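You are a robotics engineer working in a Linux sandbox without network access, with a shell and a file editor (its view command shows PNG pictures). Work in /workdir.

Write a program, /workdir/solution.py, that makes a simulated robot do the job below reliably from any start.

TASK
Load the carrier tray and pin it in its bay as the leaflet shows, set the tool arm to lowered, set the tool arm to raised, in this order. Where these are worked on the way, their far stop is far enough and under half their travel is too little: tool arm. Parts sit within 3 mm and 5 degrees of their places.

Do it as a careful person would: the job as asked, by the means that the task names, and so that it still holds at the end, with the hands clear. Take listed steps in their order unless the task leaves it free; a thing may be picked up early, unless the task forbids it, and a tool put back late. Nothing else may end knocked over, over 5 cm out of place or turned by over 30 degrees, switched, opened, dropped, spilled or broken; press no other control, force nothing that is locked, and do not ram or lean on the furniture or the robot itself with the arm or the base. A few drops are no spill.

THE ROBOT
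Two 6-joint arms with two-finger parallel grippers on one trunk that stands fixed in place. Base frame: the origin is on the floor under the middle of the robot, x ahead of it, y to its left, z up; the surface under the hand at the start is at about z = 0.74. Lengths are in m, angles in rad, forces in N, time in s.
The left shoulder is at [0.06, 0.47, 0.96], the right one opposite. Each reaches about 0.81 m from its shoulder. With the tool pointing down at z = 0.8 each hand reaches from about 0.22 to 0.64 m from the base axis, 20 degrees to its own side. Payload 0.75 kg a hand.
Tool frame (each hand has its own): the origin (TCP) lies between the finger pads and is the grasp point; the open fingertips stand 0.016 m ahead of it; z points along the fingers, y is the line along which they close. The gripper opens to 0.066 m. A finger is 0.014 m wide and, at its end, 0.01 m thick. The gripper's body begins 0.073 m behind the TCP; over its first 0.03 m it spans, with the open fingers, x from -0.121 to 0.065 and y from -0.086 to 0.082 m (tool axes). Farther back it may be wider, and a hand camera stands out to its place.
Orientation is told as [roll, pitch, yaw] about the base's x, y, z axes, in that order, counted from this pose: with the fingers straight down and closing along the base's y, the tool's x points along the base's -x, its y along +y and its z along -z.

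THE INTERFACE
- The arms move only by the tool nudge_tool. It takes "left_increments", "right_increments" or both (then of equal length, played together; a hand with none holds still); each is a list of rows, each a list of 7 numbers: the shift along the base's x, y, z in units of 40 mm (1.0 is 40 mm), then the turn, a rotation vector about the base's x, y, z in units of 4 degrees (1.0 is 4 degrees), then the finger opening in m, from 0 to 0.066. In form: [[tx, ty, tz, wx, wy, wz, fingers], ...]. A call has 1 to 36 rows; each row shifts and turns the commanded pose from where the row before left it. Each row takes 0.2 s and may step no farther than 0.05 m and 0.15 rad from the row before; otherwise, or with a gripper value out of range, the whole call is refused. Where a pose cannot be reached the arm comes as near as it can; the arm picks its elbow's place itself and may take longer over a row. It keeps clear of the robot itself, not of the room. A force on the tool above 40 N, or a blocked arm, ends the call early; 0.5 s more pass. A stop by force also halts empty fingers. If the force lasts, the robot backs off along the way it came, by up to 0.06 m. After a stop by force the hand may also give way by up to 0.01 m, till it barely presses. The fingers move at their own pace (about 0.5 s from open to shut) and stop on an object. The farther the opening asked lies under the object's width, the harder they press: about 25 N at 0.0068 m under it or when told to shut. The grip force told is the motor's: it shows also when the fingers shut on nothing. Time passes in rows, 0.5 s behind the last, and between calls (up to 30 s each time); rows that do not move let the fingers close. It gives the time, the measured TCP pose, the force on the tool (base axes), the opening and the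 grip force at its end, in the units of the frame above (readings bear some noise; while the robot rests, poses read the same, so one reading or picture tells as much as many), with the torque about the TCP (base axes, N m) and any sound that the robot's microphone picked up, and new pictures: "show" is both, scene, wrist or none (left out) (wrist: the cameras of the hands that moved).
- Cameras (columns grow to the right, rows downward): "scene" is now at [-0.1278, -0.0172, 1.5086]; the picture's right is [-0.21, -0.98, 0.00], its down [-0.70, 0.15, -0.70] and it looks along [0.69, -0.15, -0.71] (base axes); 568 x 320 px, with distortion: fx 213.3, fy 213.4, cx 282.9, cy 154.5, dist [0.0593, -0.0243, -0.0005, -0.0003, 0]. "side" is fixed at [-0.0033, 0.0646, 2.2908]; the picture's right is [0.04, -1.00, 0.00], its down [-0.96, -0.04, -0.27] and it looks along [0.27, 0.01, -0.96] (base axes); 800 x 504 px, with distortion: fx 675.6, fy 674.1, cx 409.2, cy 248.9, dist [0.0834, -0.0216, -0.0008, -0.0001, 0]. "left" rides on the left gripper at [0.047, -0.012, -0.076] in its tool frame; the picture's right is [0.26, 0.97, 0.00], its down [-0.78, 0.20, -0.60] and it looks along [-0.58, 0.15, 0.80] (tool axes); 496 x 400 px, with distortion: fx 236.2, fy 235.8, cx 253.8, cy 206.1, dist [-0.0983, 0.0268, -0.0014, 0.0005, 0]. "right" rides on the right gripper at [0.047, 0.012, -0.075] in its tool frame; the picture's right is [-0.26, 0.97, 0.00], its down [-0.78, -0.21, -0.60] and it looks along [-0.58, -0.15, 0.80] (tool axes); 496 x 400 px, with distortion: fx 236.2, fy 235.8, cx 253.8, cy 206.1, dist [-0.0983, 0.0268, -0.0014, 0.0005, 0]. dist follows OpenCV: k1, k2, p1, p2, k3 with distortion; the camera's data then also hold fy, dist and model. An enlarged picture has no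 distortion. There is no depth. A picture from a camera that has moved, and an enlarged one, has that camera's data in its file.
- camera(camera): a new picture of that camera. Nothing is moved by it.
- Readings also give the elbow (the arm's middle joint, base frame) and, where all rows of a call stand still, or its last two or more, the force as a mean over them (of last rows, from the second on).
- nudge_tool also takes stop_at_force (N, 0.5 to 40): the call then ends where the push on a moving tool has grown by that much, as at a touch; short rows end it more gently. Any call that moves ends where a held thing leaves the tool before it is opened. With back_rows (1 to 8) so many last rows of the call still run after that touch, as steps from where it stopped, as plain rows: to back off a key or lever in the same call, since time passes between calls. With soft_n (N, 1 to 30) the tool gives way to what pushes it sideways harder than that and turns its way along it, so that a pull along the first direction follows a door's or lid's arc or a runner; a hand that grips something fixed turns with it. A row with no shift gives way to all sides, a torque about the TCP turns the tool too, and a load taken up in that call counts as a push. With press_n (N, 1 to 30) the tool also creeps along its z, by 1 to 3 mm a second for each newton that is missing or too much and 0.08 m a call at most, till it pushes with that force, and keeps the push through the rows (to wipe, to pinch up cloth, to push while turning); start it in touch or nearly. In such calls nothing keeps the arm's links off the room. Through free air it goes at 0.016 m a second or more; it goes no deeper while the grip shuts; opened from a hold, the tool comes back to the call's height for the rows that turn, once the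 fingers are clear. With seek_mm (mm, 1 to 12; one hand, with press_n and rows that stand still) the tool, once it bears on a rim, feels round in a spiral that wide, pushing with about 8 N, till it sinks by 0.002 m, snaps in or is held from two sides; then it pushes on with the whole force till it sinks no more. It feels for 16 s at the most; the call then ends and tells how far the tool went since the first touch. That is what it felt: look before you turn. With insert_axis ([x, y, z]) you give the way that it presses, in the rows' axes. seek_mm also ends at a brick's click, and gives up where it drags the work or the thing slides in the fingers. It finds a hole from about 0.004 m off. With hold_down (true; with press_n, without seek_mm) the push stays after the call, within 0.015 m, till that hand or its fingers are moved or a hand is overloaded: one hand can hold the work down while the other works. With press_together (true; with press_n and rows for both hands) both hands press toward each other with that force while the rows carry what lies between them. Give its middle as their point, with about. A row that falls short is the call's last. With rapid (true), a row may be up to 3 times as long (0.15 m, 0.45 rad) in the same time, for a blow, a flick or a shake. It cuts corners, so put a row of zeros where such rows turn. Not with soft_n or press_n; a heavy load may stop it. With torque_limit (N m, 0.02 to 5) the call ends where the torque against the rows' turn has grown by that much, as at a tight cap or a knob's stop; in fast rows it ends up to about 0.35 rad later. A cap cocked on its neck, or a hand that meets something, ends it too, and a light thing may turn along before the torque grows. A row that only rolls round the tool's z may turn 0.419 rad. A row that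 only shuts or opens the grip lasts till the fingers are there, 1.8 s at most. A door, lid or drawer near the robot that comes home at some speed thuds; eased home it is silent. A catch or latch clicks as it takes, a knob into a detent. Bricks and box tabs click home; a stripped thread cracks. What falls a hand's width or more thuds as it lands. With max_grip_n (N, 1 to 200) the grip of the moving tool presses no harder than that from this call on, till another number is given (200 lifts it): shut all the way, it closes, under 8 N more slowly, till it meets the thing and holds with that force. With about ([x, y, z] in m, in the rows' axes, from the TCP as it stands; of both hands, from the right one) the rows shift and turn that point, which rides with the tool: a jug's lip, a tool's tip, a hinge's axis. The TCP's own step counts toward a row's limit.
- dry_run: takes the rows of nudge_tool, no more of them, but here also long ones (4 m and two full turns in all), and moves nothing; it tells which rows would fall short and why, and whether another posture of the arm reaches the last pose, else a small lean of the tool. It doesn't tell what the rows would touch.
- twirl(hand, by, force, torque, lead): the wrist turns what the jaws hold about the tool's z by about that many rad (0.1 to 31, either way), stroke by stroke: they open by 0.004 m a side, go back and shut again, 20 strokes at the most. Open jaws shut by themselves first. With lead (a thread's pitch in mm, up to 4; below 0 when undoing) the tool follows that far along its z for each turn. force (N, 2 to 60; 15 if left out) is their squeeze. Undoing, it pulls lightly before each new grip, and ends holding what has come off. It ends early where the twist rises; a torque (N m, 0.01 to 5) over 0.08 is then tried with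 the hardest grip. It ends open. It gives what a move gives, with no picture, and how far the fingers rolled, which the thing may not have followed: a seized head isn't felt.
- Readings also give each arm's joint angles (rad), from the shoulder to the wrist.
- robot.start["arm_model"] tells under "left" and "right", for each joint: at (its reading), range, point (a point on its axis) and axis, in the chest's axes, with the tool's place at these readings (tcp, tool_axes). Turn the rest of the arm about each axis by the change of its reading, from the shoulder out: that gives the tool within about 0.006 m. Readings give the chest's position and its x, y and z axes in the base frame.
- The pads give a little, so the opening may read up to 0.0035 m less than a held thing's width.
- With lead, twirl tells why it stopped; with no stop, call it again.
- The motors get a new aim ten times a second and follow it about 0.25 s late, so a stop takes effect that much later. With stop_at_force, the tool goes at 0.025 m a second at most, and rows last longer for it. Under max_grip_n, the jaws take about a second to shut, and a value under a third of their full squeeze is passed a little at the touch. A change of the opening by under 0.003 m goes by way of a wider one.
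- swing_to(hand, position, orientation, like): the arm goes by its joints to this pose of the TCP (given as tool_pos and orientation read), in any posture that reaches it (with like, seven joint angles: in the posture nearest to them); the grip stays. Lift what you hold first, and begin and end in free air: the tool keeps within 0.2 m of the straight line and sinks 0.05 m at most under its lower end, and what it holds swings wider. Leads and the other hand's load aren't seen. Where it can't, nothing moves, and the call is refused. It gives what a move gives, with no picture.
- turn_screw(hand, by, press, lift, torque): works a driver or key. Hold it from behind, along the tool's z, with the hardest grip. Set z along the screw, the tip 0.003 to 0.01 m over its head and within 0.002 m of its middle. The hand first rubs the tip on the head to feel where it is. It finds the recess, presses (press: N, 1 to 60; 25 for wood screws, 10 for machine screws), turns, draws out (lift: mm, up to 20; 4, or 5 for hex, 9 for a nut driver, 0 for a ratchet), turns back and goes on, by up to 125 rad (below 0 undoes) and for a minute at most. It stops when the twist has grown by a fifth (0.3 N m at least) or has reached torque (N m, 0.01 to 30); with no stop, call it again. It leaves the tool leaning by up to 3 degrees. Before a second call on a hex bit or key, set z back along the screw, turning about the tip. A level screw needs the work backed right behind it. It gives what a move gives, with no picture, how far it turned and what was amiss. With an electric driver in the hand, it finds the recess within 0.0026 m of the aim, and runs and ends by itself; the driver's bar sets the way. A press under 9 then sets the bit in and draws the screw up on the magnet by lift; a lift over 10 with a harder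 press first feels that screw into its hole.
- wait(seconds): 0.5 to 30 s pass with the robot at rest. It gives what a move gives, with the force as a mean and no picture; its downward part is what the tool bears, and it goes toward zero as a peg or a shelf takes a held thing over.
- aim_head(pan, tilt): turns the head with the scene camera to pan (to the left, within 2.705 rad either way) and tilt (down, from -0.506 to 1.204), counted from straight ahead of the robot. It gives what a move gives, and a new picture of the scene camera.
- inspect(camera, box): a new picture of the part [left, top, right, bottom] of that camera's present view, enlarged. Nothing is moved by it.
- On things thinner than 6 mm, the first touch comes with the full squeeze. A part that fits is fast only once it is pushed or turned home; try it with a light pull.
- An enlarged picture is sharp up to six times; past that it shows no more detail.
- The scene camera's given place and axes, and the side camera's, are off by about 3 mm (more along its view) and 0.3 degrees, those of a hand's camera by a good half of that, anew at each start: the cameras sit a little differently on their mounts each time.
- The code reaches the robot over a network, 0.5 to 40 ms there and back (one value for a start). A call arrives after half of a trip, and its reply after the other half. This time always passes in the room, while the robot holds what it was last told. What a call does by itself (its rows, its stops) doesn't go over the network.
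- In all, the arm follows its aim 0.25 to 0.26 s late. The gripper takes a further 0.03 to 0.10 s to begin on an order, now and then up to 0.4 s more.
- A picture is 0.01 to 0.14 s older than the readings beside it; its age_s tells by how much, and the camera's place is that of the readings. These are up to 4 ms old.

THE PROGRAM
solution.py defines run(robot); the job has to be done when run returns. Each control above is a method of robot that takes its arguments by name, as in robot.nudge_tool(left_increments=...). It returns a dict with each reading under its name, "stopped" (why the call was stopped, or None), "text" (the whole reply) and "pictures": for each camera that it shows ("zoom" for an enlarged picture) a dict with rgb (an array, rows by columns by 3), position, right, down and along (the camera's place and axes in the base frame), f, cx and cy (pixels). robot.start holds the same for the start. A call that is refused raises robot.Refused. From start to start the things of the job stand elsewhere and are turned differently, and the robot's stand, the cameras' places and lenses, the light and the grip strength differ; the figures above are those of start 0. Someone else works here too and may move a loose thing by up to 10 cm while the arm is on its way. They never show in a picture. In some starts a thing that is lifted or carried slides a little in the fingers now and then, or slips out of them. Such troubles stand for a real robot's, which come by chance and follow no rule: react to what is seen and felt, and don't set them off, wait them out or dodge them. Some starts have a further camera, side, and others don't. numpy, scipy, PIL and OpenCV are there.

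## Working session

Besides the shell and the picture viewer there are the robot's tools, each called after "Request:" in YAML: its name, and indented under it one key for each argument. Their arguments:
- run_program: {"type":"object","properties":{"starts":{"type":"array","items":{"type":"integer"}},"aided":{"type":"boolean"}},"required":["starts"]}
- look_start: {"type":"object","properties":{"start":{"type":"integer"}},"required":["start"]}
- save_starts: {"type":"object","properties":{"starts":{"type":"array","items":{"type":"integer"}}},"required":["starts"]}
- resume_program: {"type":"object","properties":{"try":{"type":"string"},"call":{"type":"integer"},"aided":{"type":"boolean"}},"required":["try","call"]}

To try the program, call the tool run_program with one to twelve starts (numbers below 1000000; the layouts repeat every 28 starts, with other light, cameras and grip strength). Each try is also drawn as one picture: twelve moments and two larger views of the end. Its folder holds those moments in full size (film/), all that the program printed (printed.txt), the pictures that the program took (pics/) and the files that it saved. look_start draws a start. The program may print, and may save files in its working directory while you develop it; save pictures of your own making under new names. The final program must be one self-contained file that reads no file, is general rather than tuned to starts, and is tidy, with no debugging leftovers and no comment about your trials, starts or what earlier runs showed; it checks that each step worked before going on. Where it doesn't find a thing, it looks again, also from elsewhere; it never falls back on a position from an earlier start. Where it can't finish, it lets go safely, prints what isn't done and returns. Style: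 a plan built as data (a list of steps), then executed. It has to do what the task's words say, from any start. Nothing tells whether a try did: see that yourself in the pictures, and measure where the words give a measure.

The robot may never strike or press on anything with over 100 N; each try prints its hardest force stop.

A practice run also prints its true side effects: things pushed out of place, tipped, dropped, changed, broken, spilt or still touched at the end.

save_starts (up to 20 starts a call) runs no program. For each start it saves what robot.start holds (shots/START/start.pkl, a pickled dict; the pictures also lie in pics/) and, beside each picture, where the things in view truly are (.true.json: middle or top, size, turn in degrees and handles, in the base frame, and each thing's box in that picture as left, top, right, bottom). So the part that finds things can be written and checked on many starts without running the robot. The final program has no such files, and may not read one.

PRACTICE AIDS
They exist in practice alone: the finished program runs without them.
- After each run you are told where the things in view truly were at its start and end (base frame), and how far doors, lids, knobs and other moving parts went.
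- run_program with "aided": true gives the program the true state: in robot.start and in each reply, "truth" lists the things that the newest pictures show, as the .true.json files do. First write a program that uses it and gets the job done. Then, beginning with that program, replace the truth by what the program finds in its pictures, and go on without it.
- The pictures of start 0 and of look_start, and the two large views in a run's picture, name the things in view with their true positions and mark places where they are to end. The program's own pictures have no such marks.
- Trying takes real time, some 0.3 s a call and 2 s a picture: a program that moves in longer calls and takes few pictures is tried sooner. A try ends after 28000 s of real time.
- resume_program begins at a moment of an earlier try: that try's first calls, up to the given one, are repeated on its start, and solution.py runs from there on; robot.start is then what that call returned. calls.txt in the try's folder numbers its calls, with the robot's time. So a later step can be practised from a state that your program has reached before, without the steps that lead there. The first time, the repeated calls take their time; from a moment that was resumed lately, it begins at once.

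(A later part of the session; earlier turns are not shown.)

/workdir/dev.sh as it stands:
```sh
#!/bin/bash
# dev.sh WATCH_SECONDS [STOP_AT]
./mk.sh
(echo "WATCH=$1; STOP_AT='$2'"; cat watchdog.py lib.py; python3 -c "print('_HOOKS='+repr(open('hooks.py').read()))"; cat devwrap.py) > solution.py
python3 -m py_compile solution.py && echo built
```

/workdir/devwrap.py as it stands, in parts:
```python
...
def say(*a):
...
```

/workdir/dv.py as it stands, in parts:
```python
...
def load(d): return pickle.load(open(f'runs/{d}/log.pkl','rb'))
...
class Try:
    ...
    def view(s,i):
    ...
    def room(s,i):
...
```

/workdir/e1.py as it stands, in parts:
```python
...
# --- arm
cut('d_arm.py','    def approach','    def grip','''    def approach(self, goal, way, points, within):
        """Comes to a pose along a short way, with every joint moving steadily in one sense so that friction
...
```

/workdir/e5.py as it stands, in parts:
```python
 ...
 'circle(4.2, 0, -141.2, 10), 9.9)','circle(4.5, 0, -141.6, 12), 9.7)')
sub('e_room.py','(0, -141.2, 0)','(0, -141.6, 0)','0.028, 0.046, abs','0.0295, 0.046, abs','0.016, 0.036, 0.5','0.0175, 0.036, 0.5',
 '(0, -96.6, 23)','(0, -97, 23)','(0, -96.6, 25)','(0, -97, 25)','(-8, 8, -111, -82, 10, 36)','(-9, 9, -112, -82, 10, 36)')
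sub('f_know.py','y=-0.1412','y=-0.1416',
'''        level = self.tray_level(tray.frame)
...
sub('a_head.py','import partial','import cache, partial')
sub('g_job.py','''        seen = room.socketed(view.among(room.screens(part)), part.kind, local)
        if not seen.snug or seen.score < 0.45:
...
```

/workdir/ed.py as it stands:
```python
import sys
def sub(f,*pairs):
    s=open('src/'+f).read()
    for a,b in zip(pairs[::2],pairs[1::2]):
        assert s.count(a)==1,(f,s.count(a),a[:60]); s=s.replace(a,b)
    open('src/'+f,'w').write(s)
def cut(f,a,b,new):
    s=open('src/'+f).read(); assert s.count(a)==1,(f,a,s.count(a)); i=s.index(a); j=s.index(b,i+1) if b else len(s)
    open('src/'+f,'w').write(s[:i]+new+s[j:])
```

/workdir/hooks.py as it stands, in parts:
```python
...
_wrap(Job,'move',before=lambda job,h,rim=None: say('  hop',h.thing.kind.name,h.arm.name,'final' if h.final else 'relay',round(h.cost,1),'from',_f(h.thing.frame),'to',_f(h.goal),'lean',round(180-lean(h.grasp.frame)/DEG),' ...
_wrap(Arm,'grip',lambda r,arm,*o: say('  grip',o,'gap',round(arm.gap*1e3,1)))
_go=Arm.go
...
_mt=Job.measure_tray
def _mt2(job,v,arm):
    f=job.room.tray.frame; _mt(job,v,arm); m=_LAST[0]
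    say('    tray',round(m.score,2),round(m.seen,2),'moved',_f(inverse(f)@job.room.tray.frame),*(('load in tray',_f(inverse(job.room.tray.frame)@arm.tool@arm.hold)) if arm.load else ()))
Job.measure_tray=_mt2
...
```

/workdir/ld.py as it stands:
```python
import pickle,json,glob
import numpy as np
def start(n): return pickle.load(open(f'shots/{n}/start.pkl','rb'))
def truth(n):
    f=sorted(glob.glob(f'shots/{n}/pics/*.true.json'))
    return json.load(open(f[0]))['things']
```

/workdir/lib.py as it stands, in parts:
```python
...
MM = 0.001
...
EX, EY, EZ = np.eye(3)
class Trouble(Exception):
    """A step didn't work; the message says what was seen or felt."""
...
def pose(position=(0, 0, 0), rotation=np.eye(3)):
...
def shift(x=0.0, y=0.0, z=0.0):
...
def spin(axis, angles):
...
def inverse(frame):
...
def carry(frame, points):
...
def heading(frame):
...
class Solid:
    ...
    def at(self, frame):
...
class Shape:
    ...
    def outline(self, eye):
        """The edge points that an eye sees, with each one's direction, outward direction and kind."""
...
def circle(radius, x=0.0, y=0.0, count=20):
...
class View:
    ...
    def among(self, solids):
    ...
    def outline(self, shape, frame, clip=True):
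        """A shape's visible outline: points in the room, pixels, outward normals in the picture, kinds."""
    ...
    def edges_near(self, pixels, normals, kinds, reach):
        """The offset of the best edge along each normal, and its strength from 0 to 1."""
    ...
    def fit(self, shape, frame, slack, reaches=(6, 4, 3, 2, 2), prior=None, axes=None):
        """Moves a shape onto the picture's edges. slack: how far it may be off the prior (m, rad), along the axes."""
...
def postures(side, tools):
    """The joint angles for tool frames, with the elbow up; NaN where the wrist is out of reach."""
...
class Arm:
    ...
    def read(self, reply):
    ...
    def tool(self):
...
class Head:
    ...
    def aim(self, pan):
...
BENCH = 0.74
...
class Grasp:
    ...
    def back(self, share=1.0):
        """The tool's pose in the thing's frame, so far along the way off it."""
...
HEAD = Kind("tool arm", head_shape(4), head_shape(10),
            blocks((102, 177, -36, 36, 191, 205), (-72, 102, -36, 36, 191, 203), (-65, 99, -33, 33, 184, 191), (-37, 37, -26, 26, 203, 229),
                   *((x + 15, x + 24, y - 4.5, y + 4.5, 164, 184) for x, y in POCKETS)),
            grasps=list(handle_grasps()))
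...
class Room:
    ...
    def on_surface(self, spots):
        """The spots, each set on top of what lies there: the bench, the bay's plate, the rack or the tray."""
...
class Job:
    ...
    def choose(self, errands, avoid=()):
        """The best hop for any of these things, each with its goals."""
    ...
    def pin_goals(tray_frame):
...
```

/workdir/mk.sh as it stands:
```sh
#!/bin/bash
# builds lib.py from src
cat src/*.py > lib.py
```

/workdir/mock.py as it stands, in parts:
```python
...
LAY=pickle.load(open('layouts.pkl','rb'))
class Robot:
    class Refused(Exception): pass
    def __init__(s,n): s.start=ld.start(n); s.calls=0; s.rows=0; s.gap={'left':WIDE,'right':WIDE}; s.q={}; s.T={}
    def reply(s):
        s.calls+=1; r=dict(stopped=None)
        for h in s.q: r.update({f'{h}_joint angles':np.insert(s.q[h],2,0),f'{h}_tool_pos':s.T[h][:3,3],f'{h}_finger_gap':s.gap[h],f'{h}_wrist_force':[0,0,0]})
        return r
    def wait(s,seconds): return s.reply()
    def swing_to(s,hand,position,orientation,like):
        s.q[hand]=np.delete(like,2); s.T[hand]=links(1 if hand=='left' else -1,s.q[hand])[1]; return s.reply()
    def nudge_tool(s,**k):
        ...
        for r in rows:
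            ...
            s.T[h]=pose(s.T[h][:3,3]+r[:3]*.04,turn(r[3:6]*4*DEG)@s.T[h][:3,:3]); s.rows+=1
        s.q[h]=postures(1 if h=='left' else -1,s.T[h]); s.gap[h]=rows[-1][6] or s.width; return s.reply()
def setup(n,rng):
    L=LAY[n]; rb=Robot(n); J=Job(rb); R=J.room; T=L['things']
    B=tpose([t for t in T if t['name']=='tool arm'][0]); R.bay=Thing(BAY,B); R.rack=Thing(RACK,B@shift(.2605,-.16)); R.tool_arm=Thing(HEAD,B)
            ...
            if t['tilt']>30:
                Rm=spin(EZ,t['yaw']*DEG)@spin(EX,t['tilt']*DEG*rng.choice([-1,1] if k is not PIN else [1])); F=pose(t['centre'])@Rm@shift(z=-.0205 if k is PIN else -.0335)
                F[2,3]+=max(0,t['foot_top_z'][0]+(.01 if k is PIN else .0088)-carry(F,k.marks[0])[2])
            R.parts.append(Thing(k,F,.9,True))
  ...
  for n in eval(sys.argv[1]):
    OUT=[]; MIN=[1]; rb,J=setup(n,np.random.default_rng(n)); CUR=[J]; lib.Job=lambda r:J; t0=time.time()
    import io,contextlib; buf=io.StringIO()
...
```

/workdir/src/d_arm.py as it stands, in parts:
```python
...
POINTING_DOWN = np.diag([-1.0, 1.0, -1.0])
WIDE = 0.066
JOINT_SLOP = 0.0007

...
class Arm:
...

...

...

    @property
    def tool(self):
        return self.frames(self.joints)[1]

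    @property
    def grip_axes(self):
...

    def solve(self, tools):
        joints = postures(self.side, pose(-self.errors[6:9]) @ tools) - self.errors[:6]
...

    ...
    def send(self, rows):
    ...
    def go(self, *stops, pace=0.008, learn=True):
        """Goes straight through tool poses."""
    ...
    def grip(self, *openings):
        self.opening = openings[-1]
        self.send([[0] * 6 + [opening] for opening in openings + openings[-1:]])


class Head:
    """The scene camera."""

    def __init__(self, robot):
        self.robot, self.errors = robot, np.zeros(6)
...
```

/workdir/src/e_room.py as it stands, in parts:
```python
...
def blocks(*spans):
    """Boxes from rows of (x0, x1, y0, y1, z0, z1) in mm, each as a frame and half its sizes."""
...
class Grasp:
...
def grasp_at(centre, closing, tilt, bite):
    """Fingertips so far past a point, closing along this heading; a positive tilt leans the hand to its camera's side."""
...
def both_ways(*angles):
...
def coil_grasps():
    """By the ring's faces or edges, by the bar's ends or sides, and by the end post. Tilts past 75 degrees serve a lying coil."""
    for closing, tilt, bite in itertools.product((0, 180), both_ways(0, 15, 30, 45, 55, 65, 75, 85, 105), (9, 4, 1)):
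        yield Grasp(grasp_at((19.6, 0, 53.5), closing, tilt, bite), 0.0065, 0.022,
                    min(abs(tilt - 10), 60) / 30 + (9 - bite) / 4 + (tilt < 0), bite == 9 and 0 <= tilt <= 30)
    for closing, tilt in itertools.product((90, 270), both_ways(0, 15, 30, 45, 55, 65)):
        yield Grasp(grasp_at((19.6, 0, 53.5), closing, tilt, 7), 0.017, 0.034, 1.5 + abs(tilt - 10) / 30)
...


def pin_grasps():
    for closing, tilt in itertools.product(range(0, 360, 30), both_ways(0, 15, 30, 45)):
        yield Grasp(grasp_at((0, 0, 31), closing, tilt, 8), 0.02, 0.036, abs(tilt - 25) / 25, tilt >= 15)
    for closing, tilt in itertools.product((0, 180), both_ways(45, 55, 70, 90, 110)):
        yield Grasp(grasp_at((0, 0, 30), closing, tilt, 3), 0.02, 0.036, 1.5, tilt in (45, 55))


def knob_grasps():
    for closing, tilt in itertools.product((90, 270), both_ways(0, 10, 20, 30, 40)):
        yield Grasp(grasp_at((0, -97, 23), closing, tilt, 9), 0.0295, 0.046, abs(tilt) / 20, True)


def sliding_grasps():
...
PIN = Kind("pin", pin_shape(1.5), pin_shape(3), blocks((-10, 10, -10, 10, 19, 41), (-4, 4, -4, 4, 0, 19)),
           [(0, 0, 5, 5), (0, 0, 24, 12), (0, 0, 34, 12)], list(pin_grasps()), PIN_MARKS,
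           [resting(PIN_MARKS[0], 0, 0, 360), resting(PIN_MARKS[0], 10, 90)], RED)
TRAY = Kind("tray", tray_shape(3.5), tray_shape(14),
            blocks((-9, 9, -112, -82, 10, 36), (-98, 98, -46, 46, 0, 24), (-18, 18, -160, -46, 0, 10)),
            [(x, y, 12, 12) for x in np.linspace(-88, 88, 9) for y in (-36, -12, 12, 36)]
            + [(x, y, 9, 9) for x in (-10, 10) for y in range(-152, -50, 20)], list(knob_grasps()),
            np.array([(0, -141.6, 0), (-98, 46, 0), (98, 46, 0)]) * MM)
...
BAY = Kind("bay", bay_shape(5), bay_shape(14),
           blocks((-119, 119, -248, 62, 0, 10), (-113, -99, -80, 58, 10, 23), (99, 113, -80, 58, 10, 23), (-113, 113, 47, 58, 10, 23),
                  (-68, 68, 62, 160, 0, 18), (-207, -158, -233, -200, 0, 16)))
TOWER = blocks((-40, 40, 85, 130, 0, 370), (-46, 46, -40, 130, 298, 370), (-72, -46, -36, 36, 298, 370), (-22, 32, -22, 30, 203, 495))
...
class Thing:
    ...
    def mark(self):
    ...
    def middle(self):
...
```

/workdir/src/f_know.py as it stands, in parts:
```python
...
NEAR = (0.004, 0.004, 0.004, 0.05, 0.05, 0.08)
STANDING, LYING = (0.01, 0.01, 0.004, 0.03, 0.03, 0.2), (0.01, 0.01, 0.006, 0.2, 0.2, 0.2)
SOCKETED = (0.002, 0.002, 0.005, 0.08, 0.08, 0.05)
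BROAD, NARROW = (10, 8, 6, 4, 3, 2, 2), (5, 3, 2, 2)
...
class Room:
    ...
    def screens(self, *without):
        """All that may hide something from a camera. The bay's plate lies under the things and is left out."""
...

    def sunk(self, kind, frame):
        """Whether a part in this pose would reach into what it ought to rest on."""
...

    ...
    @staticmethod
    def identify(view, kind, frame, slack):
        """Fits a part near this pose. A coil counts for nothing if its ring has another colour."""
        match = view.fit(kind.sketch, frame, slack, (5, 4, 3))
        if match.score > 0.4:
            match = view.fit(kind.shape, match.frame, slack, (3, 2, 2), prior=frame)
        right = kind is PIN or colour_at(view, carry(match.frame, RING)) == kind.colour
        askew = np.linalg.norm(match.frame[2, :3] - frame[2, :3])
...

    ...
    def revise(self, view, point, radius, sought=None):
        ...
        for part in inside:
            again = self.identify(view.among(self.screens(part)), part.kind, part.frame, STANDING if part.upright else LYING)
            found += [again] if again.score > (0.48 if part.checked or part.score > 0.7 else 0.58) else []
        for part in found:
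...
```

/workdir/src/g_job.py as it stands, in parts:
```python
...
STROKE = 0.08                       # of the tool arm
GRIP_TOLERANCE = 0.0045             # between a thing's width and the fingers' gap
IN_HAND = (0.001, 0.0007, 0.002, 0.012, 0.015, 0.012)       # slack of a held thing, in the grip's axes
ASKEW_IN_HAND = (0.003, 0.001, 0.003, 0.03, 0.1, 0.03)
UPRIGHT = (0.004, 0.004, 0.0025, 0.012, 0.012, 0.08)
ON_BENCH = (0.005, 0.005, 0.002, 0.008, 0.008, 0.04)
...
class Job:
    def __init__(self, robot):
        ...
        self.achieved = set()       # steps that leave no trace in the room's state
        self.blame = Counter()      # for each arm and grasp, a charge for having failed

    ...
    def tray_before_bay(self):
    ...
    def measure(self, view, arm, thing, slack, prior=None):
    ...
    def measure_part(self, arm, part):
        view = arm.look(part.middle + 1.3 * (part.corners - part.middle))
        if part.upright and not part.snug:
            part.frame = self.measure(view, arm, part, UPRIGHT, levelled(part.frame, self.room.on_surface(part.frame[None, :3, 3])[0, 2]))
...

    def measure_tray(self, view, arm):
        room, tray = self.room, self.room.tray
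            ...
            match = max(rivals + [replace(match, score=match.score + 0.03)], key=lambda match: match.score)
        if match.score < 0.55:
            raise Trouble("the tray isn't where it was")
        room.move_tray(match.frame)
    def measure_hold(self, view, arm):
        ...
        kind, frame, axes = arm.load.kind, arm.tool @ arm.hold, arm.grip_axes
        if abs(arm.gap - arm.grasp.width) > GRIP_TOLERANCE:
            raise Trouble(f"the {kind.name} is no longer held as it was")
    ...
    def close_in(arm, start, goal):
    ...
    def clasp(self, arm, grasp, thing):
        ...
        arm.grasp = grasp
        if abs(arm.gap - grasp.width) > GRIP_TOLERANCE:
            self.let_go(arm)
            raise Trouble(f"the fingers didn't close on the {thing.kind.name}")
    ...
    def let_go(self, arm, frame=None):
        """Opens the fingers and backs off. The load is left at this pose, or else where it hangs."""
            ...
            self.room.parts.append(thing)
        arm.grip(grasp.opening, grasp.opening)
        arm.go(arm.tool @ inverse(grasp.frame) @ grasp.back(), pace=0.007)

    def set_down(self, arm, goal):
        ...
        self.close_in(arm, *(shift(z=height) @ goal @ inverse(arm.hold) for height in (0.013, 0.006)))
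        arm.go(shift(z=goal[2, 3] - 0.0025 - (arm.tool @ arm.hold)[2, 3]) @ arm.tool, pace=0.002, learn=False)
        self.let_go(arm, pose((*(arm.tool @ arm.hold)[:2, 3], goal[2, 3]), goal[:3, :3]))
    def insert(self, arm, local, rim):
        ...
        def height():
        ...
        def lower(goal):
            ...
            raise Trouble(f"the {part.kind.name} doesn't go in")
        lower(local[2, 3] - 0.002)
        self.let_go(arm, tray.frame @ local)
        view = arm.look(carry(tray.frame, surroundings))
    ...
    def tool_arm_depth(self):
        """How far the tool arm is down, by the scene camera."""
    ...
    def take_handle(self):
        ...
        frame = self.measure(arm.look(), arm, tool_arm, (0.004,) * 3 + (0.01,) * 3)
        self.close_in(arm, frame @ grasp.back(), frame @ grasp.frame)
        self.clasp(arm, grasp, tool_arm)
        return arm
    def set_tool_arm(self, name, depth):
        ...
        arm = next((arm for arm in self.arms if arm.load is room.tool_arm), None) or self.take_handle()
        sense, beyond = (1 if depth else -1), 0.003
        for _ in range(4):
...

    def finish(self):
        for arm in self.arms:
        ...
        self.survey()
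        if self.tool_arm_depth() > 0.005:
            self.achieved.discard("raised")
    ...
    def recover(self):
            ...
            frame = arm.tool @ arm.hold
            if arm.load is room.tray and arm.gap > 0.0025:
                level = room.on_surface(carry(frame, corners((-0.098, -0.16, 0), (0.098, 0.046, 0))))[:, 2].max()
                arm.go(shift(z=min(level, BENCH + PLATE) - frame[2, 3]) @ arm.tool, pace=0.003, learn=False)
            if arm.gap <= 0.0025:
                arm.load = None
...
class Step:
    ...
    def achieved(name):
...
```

View /workdir/pics/m.png

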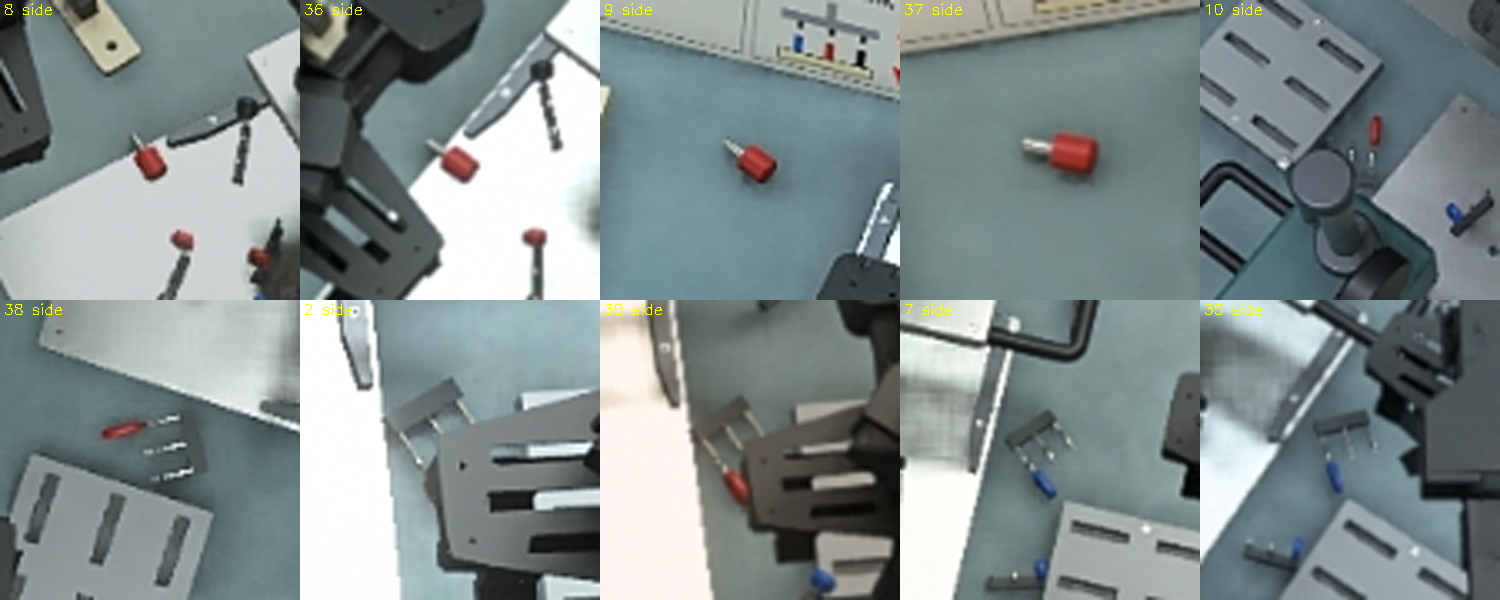

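```bash
cd /workdir && python3 - <<'E'
from ed import *
cut('e_room.py','def pin_grasps():','def knob_grasps():','''def pin_grasps():
    """By the head of a standing pin, and by the head or the shaft of a lying one."""
    for closing, tilt in itertools.product(range(0, 360, 30), both_ways(0, 15, 30, 45)):
        yield Grasp(grasp_at((0, 0, 31), closing, tilt, 8), 0.02, 0.036, abs(tilt - 25) / 25, tilt >= 15)
    for closing, tilt in itertools.product((0, 180), both_ways(45, 55, 70, 90, 110)):
        yield Grasp(grasp_at((0, 0, 30), closing, tilt, 4), 0.02, 0.036, 1.5, tilt in (45, 55))
        yield Grasp(grasp_at((0, 0, 34), closing, tilt, 3), 0.02, 0.029, 3.0, tilt in (45, 55))
        if abs(tilt) > 60:
            yield Grasp(grasp_at((0, 0, 9), closing, tilt, 4), 0.0078, 0.02, 5.0)


''')
sub('e_room.py','''           blocks((-119, 119, -248, 62, 0, 10), (-113, -99, -80, 58, 10, 23), (99, 113, -80, 58, 10, 23), (-113, 113, 47, 58, 10, 23),
                  (-68, 68, 62, 160, 0, 18), (-207, -158, -233, -200, 0, 16)))''','''           blocks((-119, 119, -248, 62, 0, 10), (-113, -99, -62, 58, 10, 23), (99, 113, -62, 58, 10, 23), (-113, 113, 47, 58, 10, 23),
                  (-113, -104, -80, -62, 10, 23), (104, 113, -80, -62, 10, 23), (-68, 68, 62, 160, 0, 18), (-207, -158, -233, -200, 0, 16)))''')
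s=open('mock.py').read()
s=s.replace("L=LAY[n]; rb=Robot(n);","flip=n//100; n%=100; L=LAY[n]; rb=Robot(n);").replace("rng.choice([-1,1] if k is not PIN else [1])","(-1)**flip")
s=s.replace("                F[2,3]+=max(","                if k is PIN and flip: F=F@spin(EZ,np.pi)\n                F[2,3]+=max(")
s=s.replace("t['foot_top_z'][0]+(.01 if k is PIN else .0088)","R.on_surface(np.array([t['centre']]))[0,2]+(.01 if k is PIN else .0088)")
open('mock.py','w').write(s)
E
./mk.sh; cat > t51.py <<'E'
from dv import *
import time
T=Try('020_start9'); i=max(T.views); R=T.room(i); J=Job(T); J.room=R; J.arms=R.arms
pin=[p for p in R.parts if p.kind is PIN][0]; print(pin.frame)
t=time.time(); h=J.choose([(pin,J.pin_goals(R.tray.frame))]); print(h.cost,h.arm.name,h.final,h.grasp.cost,h.goal,time.time()-t)
E
timeout 200 python3 t51.py; (OMP_NUM_THREADS=1 timeout 500 python3 mock.py "[10,110,102]" > a.txt &) ; OMP_NUM_THREADS=1 timeout 500 python3 mock.py "[108,8,107]" > b.txt; sleep 30; cat a.txt b.txt
```

```text
[[ 0.97 -0.04 -0.23  0.61]
 [-0.23 -0.15 -0.96  0.28]
 [-0.    0.99 -0.16  0.75]
 [ 0.    0.    0.    1.  ]]
10 57s calls 113 rows 1164 gap 13 redL0/15 blaL0/15 bluR>4/15 bluL0/15 bluL>5/45 bluL0/15 redR>4/15 redL0/15 load coil 6: there is no way to get at the black coil Not done: load coil 6, clear the tray's way, bring the tray to the bay 
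110 87s calls 194 rows 2130 gap 1 blaL0/15 blaL0/15 bluR>4/15 bluL0/15 redL>6/45 redL2/15 redR>10/75 redL2/15 bluR>4/15 bluL0/15 traL0/0 traL0/0 pinL2/30 handler 90 
102 134s calls 237 rows 2647 gap 1 blaR>4/15 blaL0/15 redR>7/30 redL0/15 blaR>4/0 blaL0/15 redR>6/45 redL2/15 bluR>9/75 bluL0/15 bluR>12/50 bluL2/15 pinR>4/30 traL1/10 traR0/0 pinR2/30 handler 90 
108 101s calls 222 rows 2377 gap 1 bluL0/15 redL>7/30 redL0/15 blaL>8/45 blaL0/15 bluR>8/30 bluL2/15 redR>5/55 redL0/15 blaR>7/15 blaL2/15 pinR>9/45 traL0/0 traL1/10 pinR2/30 handler 90 
8 123s calls 220 rows 2321 gap 1 redL0/15 blaL>7/30 blaL0/15 bluL>8/45 bluL0/15 blaR>8/30 blaL2/15 bluR>7/55 bluL2/15 redR>7/15 redL2/15 pinL>10/45 traL0/0 traL1/10 pinR2/30 handler 90 
107 121s calls 215 rows 2450 gap 1 redL3/30 blaL>6/65 blaL0/15 blaR>4/15 blaL0/15 bluR>9/65 bluL0/15 bluR>5/15 bluL2/15 redR>8/45 redL2/15 traL0/0 traR1/10 pinL2/30 handler 90 Traceback (most recent call last):
  File "/workdir/t51.py", line 5, in <module>
    t=time.time(); h=J.choose([(pin,J.pin_goals(R.tray.frame))]); print(h.cost,h.arm.name,h.final,h.grasp.cost,h.goal,time.time()-t)
                     ~~~~~~~~^^^^^^^^^^^^^^^^^^^^^^^^^^^^^^^^^^^
  File "/workdir/lib.py", line 1573, in choose
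    raise Trouble(f"there is no way to get at the {errands[0][0].kind.name}")
lib.Trouble: there is no way to get at the pin
```

```bash
cd /workdir && python3 - <<'E'
from ed import *
sub('f_know.py','''STANDING, LYING = (0.01, 0.01, 0.004, 0.03, 0.03, 0.2), (0.01, 0.01, 0.006, 0.2, 0.2, 0.2)''','''STANDING, LYING = (0.01, 0.01, 0.004, 0.03, 0.03, 0.2), (0.01, 0.01, 0.0025, 0.07, 0.07, 0.2)''',
'''    def sunk(self, kind, frame):''','''    def rested(self, part):
        """The nearest pose in which a part would rest on what lies under it."""
        rest = max(part.kind.rests, key=lambda rest: rest[0, 2, :3] @ part.frame[2, :3])[0]
        return shift(*part.mark[:2], self.on_surface(part.middle[None])[0, 2]) @ spin(EZ, heading(part.frame)) @ rest

    def sunk(self, kind, frame):''',
'''    def identify(view, kind, frame, slack):
        """Fits a part near this pose. A coil counts for nothing if its ring has another colour."""
        match = view.fit(kind.sketch, frame, slack, (5, 4, 3))
        if match.score > 0.4:
            match = view.fit(kind.shape, match.frame, slack, (3, 2, 2), prior=frame)
''','''    def identify(view, kind, frame, slack, prior=None):
        """Fits a part near this pose. A coil counts for nothing if its ring has another colour."""
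        prior = frame if prior is None else prior
        match = view.fit(kind.sketch, frame, slack, (5, 4, 3), prior)
        if match.score > 0.4:
            match = view.fit(kind.shape, match.frame, slack, (3, 2, 2), prior)
''',
'''            again = self.identify(view.among(self.screens(part)), part.kind, part.frame, STANDING if part.upright else LYING)
''','''            prior = part.frame if part.snug else self.rested(part)
            again = self.identify(view.among(self.screens(part)), part.kind, part.frame, STANDING if part.upright else LYING, prior)
''')
cut('g_job.py','''        if part.upright and not part.snug:''','''    def measure_tray''','''        if part.snug:
            part.frame = self.measure(view, arm, part, NEAR)
        else:
            part.frame = self.measure(view, arm, part, UPRIGHT if part.upright else TOPPLED, self.room.rested(part))

''')
sub('g_job.py','UPRIGHT = (0.004, 0.004, 0.0025, 0.012, 0.012, 0.08)','UPRIGHT, TOPPLED = (0.004, 0.004, 0.0025, 0.012, 0.012, 0.08), (0.004, 0.004, 0.0025, 0.06, 0.06, 0.08)')
sub('e_room.py','''    for closing, tilt, bite in itertools.product((0, 180), both_ways(0, 15, 30, 45, 55, 65, 75, 85, 105), (9, 4, 1)):
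        yield Grasp(grasp_at((19.6, 0, 53.5), closing, tilt, bite), 0.0065, 0.022,
                    min(abs(tilt - 10), 60) / 30 + (9 - bite) / 4 + (tilt < 0), bite == 9 and 0 <= tilt <= 30)
''','''    for closing, tilt, bite in itertools.product((0, 180), both_ways(0, 15, 30, 45, 55, 65, 75, 85, 105), (9, 4, 1, -2)):
        if bite > 0 or abs(tilt) > 60:
            cost = min(abs(tilt - 10), 60) / 30 + (9 - bite) / 4 + (tilt < 0) + 3 * (bite < 0)
            yield Grasp(grasp_at((19.6, 0, 53.5), closing, tilt, bite), 0.0065, 0.022, cost, bite == 9 and 0 <= tilt <= 30)
''')
E
./mk.sh; rm -f pics/m.png; python3 - <<'E'
from dv import *
T=Try('020_start12'); ims=[]
for i in (169,171,204,213):
    R=T.room(i); v=T.view(i); arm=[a for a in R.arms if a.name==T.views[i]['eye']][0]
    held=[s.at(arm.tool@arm.hold) for s in arm.load.kind.shape.solids] if arm.load else []
    v=v.among(held+R.screens(R.tray)); m=v.fit(TRAY.shape,R.tray.frame,ON_BENCH,BROAD)
    p,px,n,k=v.outline(TRAY.shape,m.frame); o,s=v.edges_near(px,n,k,2); im=np.ascontiguousarray(cv2.resize(v.rgb[...,::-1],(496,400))); sc=496/v.size[0]
    for a,b,c in zip(px*sc,o,s): cv2.circle(im,tuple(a.astype(int)),2,(0,255,0) if c*np.exp(-.5*b*b)>.4 else (0,0,255),-1)
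    cv2.putText(im,f'{i} {m.score:.2f} {m.seen:.2f}',(3,14),0,.5,(255,0,0)); ims.append(im); print(v.size,v.focal)
cv2.imwrite('pics/m.png',np.vstack([np.hstack(ims[:2]),np.hstack(ims[2:])]))
E
```

```text
[496 400] [236.2 235.8]
[496 394] [420.1 420.1]
[496 394] [402.8 402.8]
[496 394] [552.4 552.4]
```

View /workdir/pics/m.png

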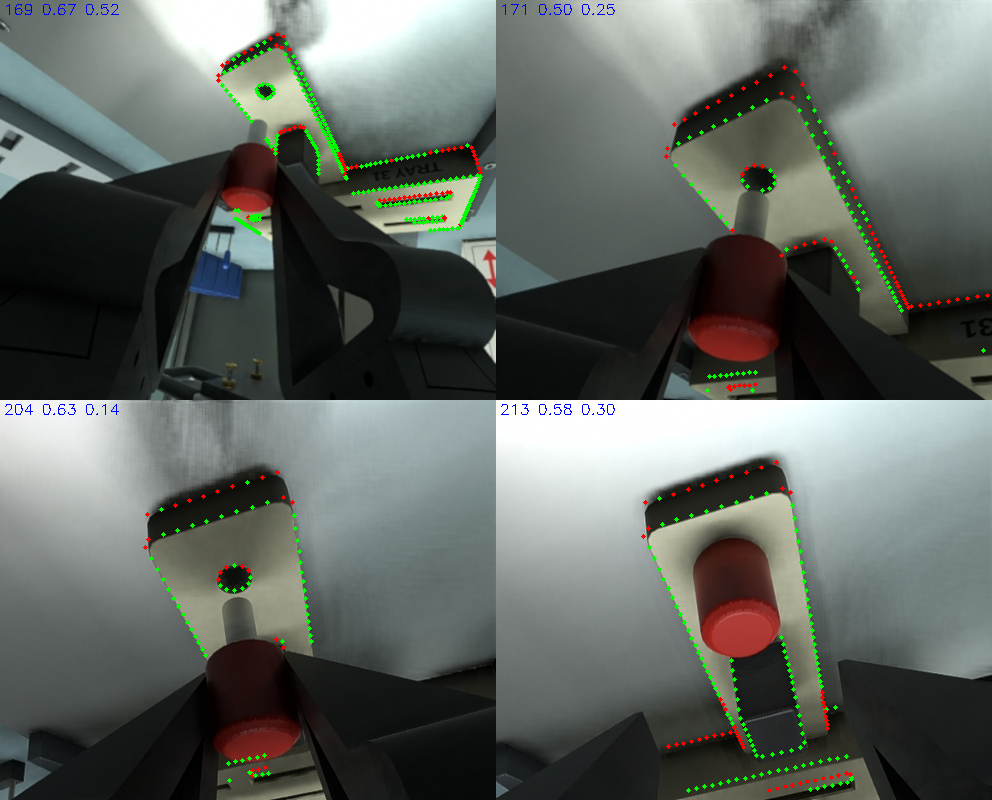

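```bash
cd /workdir && python3 - <<'E'
from ed import *
sub('g_job.py','''        if match.score < 0.55:
            raise Trouble("the tray isn't where it was")''','''        if match.score < (0.42 if self.tray_before_bay() else 0.55):        # its foot is hard to see on the steel plate
            raise Trouble("the tray isn't where it was")''',
'''        arm.grip(grasp.opening, grasp.opening)
        arm.go(arm.tool @ inverse''','''        arm.release(grasp.opening)
        arm.go(arm.tool @ inverse''',
'goal[2, 3] - 0.0025 - (arm.tool','goal[2, 3] - 0.001 - (arm.tool',
'''        lower(local[2, 3] - 0.002)
''','''        entered, rest = arm.tool, shift(z=local[2, 3] - 0.001 - height())
        for aside in ((0, 0), *circle(0.002, count=4)):
            arm.go(shift(*aside) @ entered, shift(*aside) @ rest @ entered, pace=0.002, learn=False)
            if height() < local[2, 3] + 0.004:
                break
''',
'''        self.close_in(arm, frame @ grasp.back(), frame @ grasp.frame)
''','''        tool_arm.frame = room.bay.frame @ shift(z=(carry(frame, HEAD.shape.middle) - carry(room.bay.frame, HEAD.shape.middle))[2])
        self.close_in(arm, frame @ grasp.back(), frame @ grasp.frame)
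''',
'''        if self.tool_arm_depth() > 0.005:''','''        if self.tool_arm_depth() > self.stops["raised"] + 0.003:''',
'''        self.blame = Counter() ''','''        self.stops = {}             # the tool arm's depth as it was seen at its stops
        self.blame = Counter() ''',
'arm.gap > 0.0025:','arm.gap > SHUT:','arm.gap <= 0.0025:','arm.gap <= SHUT:',
'''        if abs(arm.gap - grasp.width) > GRIP_TOLERANCE:
            self.let_go(arm)''','''        if not arm.gripping:
            self.let_go(arm)''',
'''        if abs(arm.gap - arm.grasp.width) > GRIP_TOLERANCE:''','''        if not arm.gripping:''',
'''GRIP_TOLERANCE = 0.0045             # between a thing's width and the fingers' gap
''','')
cut('g_job.py','''        sense, beyond = (1 if depth''','''    def finish(self)''','''        sense = 1 if depth else -1

        def push(beyond, pace):
            before = arm.tool[2, 3]
            arm.go(room.bay.frame @ shift(z=-depth - sense * beyond) @ inverse(arm.hold), pace=pace, learn=False)
            return sense * (before - arm.tool[2, 3])

        push(-0.004, 0.006)
        push(0.006, 0.0015)
        stalled = any(push(beyond, 0.0015) < 0.001 for beyond in (0.011, 0.016, 0.021))
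        self.stops[name] = self.tool_arm_depth()
        if not stalled or sense * (depth - self.stops[name]) > 0.008:
            raise Trouble(f"the tool arm doesn't come to its stop; it is {self.stops[name] / MM:.0f} mm down")
        self.achieved.add(name)

''')
sub('d_arm.py','WIDE = 0.066\n','''WIDE, SHUT = 0.066, 0.0008      # the fingers' widest gap, and the gap under which they hold nothing
GRIP_TOLERANCE = 0.0045         # between a thing's width and the fingers' gap
''','''    def solve(self, tools):''','''    @property
    def gripping(self):
        return self.gap > SHUT and abs(self.gap - self.grasp.width) < GRIP_TOLERANCE

    def solve(self, tools):''',
'''        self.send([[0] * 6 + [opening] for opening in openings + openings[-1:]])
''','''        self.send([[0] * 6 + [opening] for opening in openings + openings[-1:]])

    def release(self, opening):
        """Eases the squeeze before the fingers part, lest they flick a light thing over."""
        eased = max(self.gap - 0.001, 0.0032)
        self.grip(*[eased] * 3, *[min(eased + 0.004, WIDE)] * 3, opening, opening)
''')
s=open('hooks.py').read()
s=s.replace("say('  grip',o,","say('  grip',o[-1],")
s=s.replace("""    f=job.room.tray.frame; _mt(job,v,arm); m=_LAST[0]
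""","""    f=job.room.tray.frame; _mt(job,v,arm); m=v.among(job.room.screens(job.room.tray)+([s.at(arm.tool@arm.hold) for s in arm.load.kind.shape.solids] if arm.load else [])).fit(TRAY.shape,job.room.tray.frame,(1e-5,)*6,(2,))
""")
open('hooks.py','w').write(s)
E
./dev.sh 2100; OMP_NUM_THREADS=1 timeout 300 python3 mock.py "[12]"
```

```text
built
12 106s calls 257 rows 2772 gap -7 redL0/15 blaL>6/65 blaL0/15 bluR>4/15 bluL0/15 bluR>8/30 bluL2/0 redR>6/15 redL0/15 blaR>5/15 blaL2/15 traL1/10 traR0/0 pinL2/30 handler 90 handler 90 handler 75 handler 75 lower the tool arm: the tool arm doesn't come to its stop; it is 80 mm Not done: lower the tool arm, raise the tool arm, withdraw and check 
```

```bash
cd /workdir && python3 - <<'E'
s=open('mock.py').read()
s=s.replace("""        s.q[h]=postures(1 if h=='left' else -1,s.T[h]); s.gap[h]=rows[-1][6] or s.width; return s.reply()""","""        aim=s.T[h]; a=CUR[0].arms[h=='right']
        if a.load is CUR[0].room.tool_arm: z=(aim@a.hold)[2,3]; s.T[h]=shift(z=np.clip(z,BENCH-.08,BENCH)-z)@aim
        s.q[h]=postures(1 if h=='left' else -1,s.T[h]); s.gap[h]=rows[-1][6] or s.width; r=s.reply(); s.T[h]=aim; return r""")
s=s.replace("class Robot:","CUR=[None]\nclass Robot:").replace("CUR=[J];","CUR[0]=J;")
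open('mock.py','w').write(s)
E
mkdir -p bg && cp lib.py mock.py dv.py ld.py mont.py layouts.pkl bg/ && ln -sfn ../shots bg/shots && cd bg && (OMP_NUM_THREADS=1 nohup nice -n 19 timeout 2400 python3 mock.py "[10,4,14,15,16,19,20,22,24,25,26,27,9,109,13,17]" > out.txt 2>&1 &); sleep 1; echo ok
```

```text
ok
```

Request:
run_program:
  starts: [2,3,18,8]
  aided: true

```text
start 2: the program ran to its end; ended at 709 s after 212 calls; force stops 0; side effects: ta coil6 is still touched; picture: runs/022_start2/film.png
truly, at the start (base frame, m): carrier tray middle [0.494, 0.253, 0.758], turned 122.0 degrees; sample coil middle [0.558, -0.385, 0.773], turned 86.0 degrees; sample coil middle [0.557, -0.25, 0.773], turned 121.0 degrees; sample coil middle [0.323, -0.22, 0.773], turned -45.0 degrees; sample coil middle [0.494, -0.043, 0.783], turned 88.0 degrees; sample coil middle [0.441, -0.203, 0.747], turned 120.0 degrees; sample coil middle [0.579, -0.071, 0.783], turned -35.0 degrees; index pin middle [0.279, 0.002, 0.76], turned 44.0 degrees; tool arm middle [0.555, -0.071, 0.981], slid to 0.0 (shut 0.0, open 0.08); fifth feeler middle [0.533, -0.07, 0.913], slid to -0.0 (shut 0.0, open 0.007)
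truly, at the end (base frame, m): carrier tray middle [0.494, 0.253, 0.758], turned 122.0 degrees; sample coil middle [0.459, 0.159, 0.785], turned 122.0 degrees; sample coil middle [0.432, 0.285, 0.785], turned 122.0 degrees; sample coil middle [0.323, -0.22, 0.773], turned -45.0 degrees; sample coil middle [0.497, 0.182, 0.785], turned 122.0 degrees; sample coil middle [0.441, -0.203, 0.747], turned 120.0 degrees; sample coil middle [0.346, -0.459, 0.794], turned 179.0 degrees; index pin middle [0.279, 0.002, 0.76], turned 44.0 degrees; tool arm middle [0.555, -0.071, 0.981], slid to 0.0 (shut 0.0, open 0.08)
truly, parts that move: tool arm slides from 0 (shut) to 80 (open) mm: 0 at the start, 0 to 0 on the way, 0 at the end; fifth feeler slides from 0 (shut) to 7 (open) mm: -0 at the start, -0 to -0 on the way, -0 at the end; first feeler slides from 0 (shut) to 7 (open) mm: -0 at the start, -0 to -0 on the way, -0 at the end; sixth feeler slides from 0 (shut) to 7 (open) mm: -0 at the start, -0 to -0 on the way, -0 at the end; fourth feeler slides from 0 (shut) to 7 (open) mm: -0 at the start, -0 to -0 on the way, -0 at the end; third feeler slides from 0 (shut) to 7 (open) mm: -0 at the start, -0 to -0 on the way, -0 at the end; second feeler slides from 0 (shut) to 7 (open) mm: -0 at the start, -0 to -0 on the way, -0 at the end
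load coil 4: the black coil can't be made out in the fingers
free the hands: the black coil can't be made out in the fingers
DEV STOP the black coil can't be made out in the fingers
calls 213 real 1017 cpu 256

start 3: the program ran to its end; ended at 1172 s after 406 calls; force stops 0; side effects: none; picture: runs/022_start3/film.png
truly, at the start (base frame, m): carrier tray middle [0.448, 0.33, 0.758], turned -176.0 degrees; sample coil middle [0.415, -0.354, 0.773], turned 159.0 degrees; sample coil middle [0.301, -0.437, 0.773], turned 1.0 degrees; sample coil middle [0.534, -0.025, 0.783], turned -54.0 degrees; sample coil middle [0.395, 0.013, 0.783], turned -81.0 degrees; sample coil middle [0.522, -0.183, 0.773], turned 174.0 degrees; sample coil middle [0.456, -0.203, 0.773], turned 131.0 degrees; index pin middle [0.253, 0.158, 0.76], turned -125.0 degrees; tool arm middle [0.505, -0.021, 0.981], slid to 0.0 (shut 0.0, open 0.08); fourth feeler middle [0.483, 0.042, 0.913], slid to -0.0 (shut 0.0, open 0.007); fifth feeler middle [0.483, -0.019, 0.913], slid to -0.0 (shut 0.0, open 0.007); sixth feeler middle [0.483, -0.08, 0.913], slid to -0.0 (shut 0.0, open 0.007)
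truly, at the end (base frame, m): carrier tray middle [0.448, 0.001, 0.768], turned -90.0 degrees; sample coil middle [0.484, 0.002, 0.795], turned -90.0 degrees; sample coil middle [0.527, 0.001, 0.795], turned -91.0 degrees; sample coil middle [0.527, -0.059, 0.795], turned -90.0 degrees; sample coil middle [0.483, 0.061, 0.795], turned -91.0 degrees; sample coil middle [0.527, 0.062, 0.795], turned -90.0 degrees; sample coil middle [0.483, -0.06, 0.795], turned -90.0 degrees; index pin middle [0.363, 0.001, 0.761], turned 59.0 degrees; tool arm middle [0.505, -0.021, 0.981], slid to -0.0 (shut 0.0, open 0.08)
truly, parts that move: tool arm slides from 0 (shut) to 80 (open) mm: 0 at the start, 0 to 80 on the way, -0 at the end; fourth feeler slides from 0 (shut) to 7 (open) mm: -0 at the start, -0 to 3.2 on the way, -0 at the end; fifth feeler slides from 0 (shut) to 7 (open) mm: -0 at the start, -0 to 3.2 on the way, -0 at the end; sixth feeler slides from 0 (shut) to 7 (open) mm: -0 at the start, -0 to 3.2 on the way, -0 at the end; second feeler slides from 0 (shut) to 7 (open) mm: -0 at the start, -0 to 3.2 on the way, -0 at the end; first feeler slides from 0 (shut) to 7 (open) mm: -0 at the start, -0 to 3.2 on the way, -0 at the end; third feeler slides from 0 (shut) to 7 (open) mm: -0 at the start, -0 to 3.2 on the way, -0 at the end
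pin the tray: the pin doesn't sit right
calls 407 real 1419 cpu 338

start 18: the program ran to its end; ended at 1241 s after 417 calls; force stops 0; side effects: none; picture: runs/022_start18/film.png
truly, at the start (base frame, m): carrier tray middle [0.38, 0.305, 0.758], turned 159.0 degrees; sample coil middle [0.537, -0.043, 0.783], turned 62.0 degrees; sample coil middle [0.355, 0.003, 0.783], turned 1.0 degrees; sample coil middle [0.524, -0.211, 0.773], turned 11.0 degrees; sample coil middle [0.235, -0.185, 0.773], turned -116.0 degrees; sample coil middle [0.517, -0.378, 0.773], turned 93.0 degrees; sample coil middle [0.26, -0.278, 0.773], turned 50.0 degrees; index pin middle [0.244, 0.039, 0.76], turned -47.0 degrees; tool arm middle [0.505, -0.021, 0.981], slid to 0.0 (shut 0.0, open 0.08); fourth feeler middle [0.483, 0.042, 0.913], slid to -0.0 (shut 0.0, open 0.007); fifth feeler middle [0.483, -0.019, 0.913], slid to -0.0 (shut 0.0, open 0.007)
truly, at the end (base frame, m): carrier tray middle [0.449, -0.001, 0.768], turned -90.0 degrees; sample coil middle [0.528, 0.061, 0.795], turned -90.0 degrees; sample coil middle [0.528, -0.001, 0.795], turned -90.0 degrees; sample coil middle [0.483, 0.06, 0.795], turned -90.0 degrees; sample coil middle [0.528, -0.062, 0.795], turned -90.0 degrees; sample coil middle [0.484, -0.001, 0.795], turned -90.0 degrees; sample coil middle [0.483, -0.062, 0.795], turned -90.0 degrees; index pin middle [0.363, -0.001, 0.761], turned 162.0 degrees; tool arm middle [0.505, -0.021, 0.981], slid to 0.0 (shut 0.0, open 0.08)
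truly, parts that move: tool arm slides from 0 (shut) to 80 (open) mm: 0 at the start, 0 to 80 on the way, 0 at the end; fourth feeler slides from 0 (shut) to 7 (open) mm: -0 at the start, -0 to 3.2 on the way, -0 at the end; fifth feeler slides from 0 (shut) to 7 (open) mm: -0 at the start, -0 to 3.2 on the way, -0 at the end; third feeler slides from 0 (shut) to 7 (open) mm: -0 at the start, -0 to 3.2 on the way, -0 at the end; second feeler slides from 0 (shut) to 7 (open) mm: -0 at the start, -0 to 3.2 on the way, -0 at the end; first feeler slides from 0 (shut) to 7 (open) mm: -0 at the start, -0 to -0 on the way, -0 at the end; sixth feeler slides from 0 (shut) to 7 (open) mm: -0 at the start, -0 to 3.2 on the way, -0 at the end
pin the tray: the pin doesn't sit right
calls 418 real 1504 cpu 379

start 8: the program ran to its end; ended at 555 s after 155 calls; force stops 0; side effects: none; picture: runs/022_start8/film.png
truly, at the start (base frame, m): carrier tray middle [0.419, 0.293, 0.758], turned 5.0 degrees; sample coil middle [0.448, -0.01, 0.783], turned -143.0 degrees; sample coil middle [0.472, 0.072, 0.783], turned 51.0 degrees; sample coil middle [0.594, -0.162, 0.773], turned 86.0 degrees; sample coil middle [0.435, -0.055, 0.783], turned -179.0 degrees; sample coil middle [0.375, 0.005, 0.783], turned 39.0 degrees; sample coil middle [0.455, -0.24, 0.773], turned 127.0 degrees; index pin middle [0.405, 0.108, 0.76], turned -178.0 degrees; tool arm middle [0.505, -0.021, 0.981], slid to 0.0 (shut 0.0, open 0.08); fourth feeler middle [0.483, 0.041, 0.913], slid to -0.0 (shut 0.0, open 0.007); fifth feeler middle [0.483, -0.02, 0.913], slid to -0.0 (shut 0.0, open 0.007)
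truly, at the end (base frame, m): carrier tray middle [0.419, 0.294, 0.758], turned 5.0 degrees; sample coil middle [0.351, 0.368, 0.785], turned 5.0 degrees; sample coil middle [0.472, 0.072, 0.783], turned 51.0 degrees; sample coil middle [0.594, -0.162, 0.773], turned 86.0 degrees; sample coil middle [0.435, -0.055, 0.783], turned -179.0 degrees; sample coil middle [0.417, 0.329, 0.785], turned 5.0 degrees; sample coil middle [0.455, -0.24, 0.773], turned 127.0 degrees; index pin middle [0.405, 0.108, 0.76], turned -178.0 degrees; tool arm middle [0.505, -0.021, 0.981], slid to -0.0 (shut 0.0, open 0.08); parts bin middle [0.77, -0.42, 0.785], turned -90.0 degrees; probe tip packet middle [0.79, -0.42, 0.77], turned -94.0 degrees
truly, parts that move: tool arm slides from 0 (shut) to 80 (open) mm: 0 at the start, 0 to 0 on the way, -0 at the end; fourth feeler slides from 0 (shut) to 7 (open) mm: -0 at the start, -0 to -0 on the way, -0 at the end; fifth feeler slides from 0 (shut) to 7 (open) mm: -0 at the start, -0 to -0 on the way, -0 at the end; first feeler slides from 0 (shut) to 7 (open) mm: -0 at the start, -0 to -0 on the way, -0 at the end; sixth feeler slides from 0 (shut) to 7 (open) mm: -0 at the start, -0 to -0 on the way, -0 at the end; third feeler slides from 0 (shut) to 7 (open) mm: -0 at the start, -0 to -0 on the way, -0 at the end; second feeler slides from 0 (shut) to 7 (open) mm: -0 at the start, -0 to -0 on the way, -0 at the end
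load coil 3: the blue coil isn't where it was
load coil 3: the blue coil isn't where it was
DEV STOP the blue coil isn't where it was
calls 156 real 871 cpu 250
```

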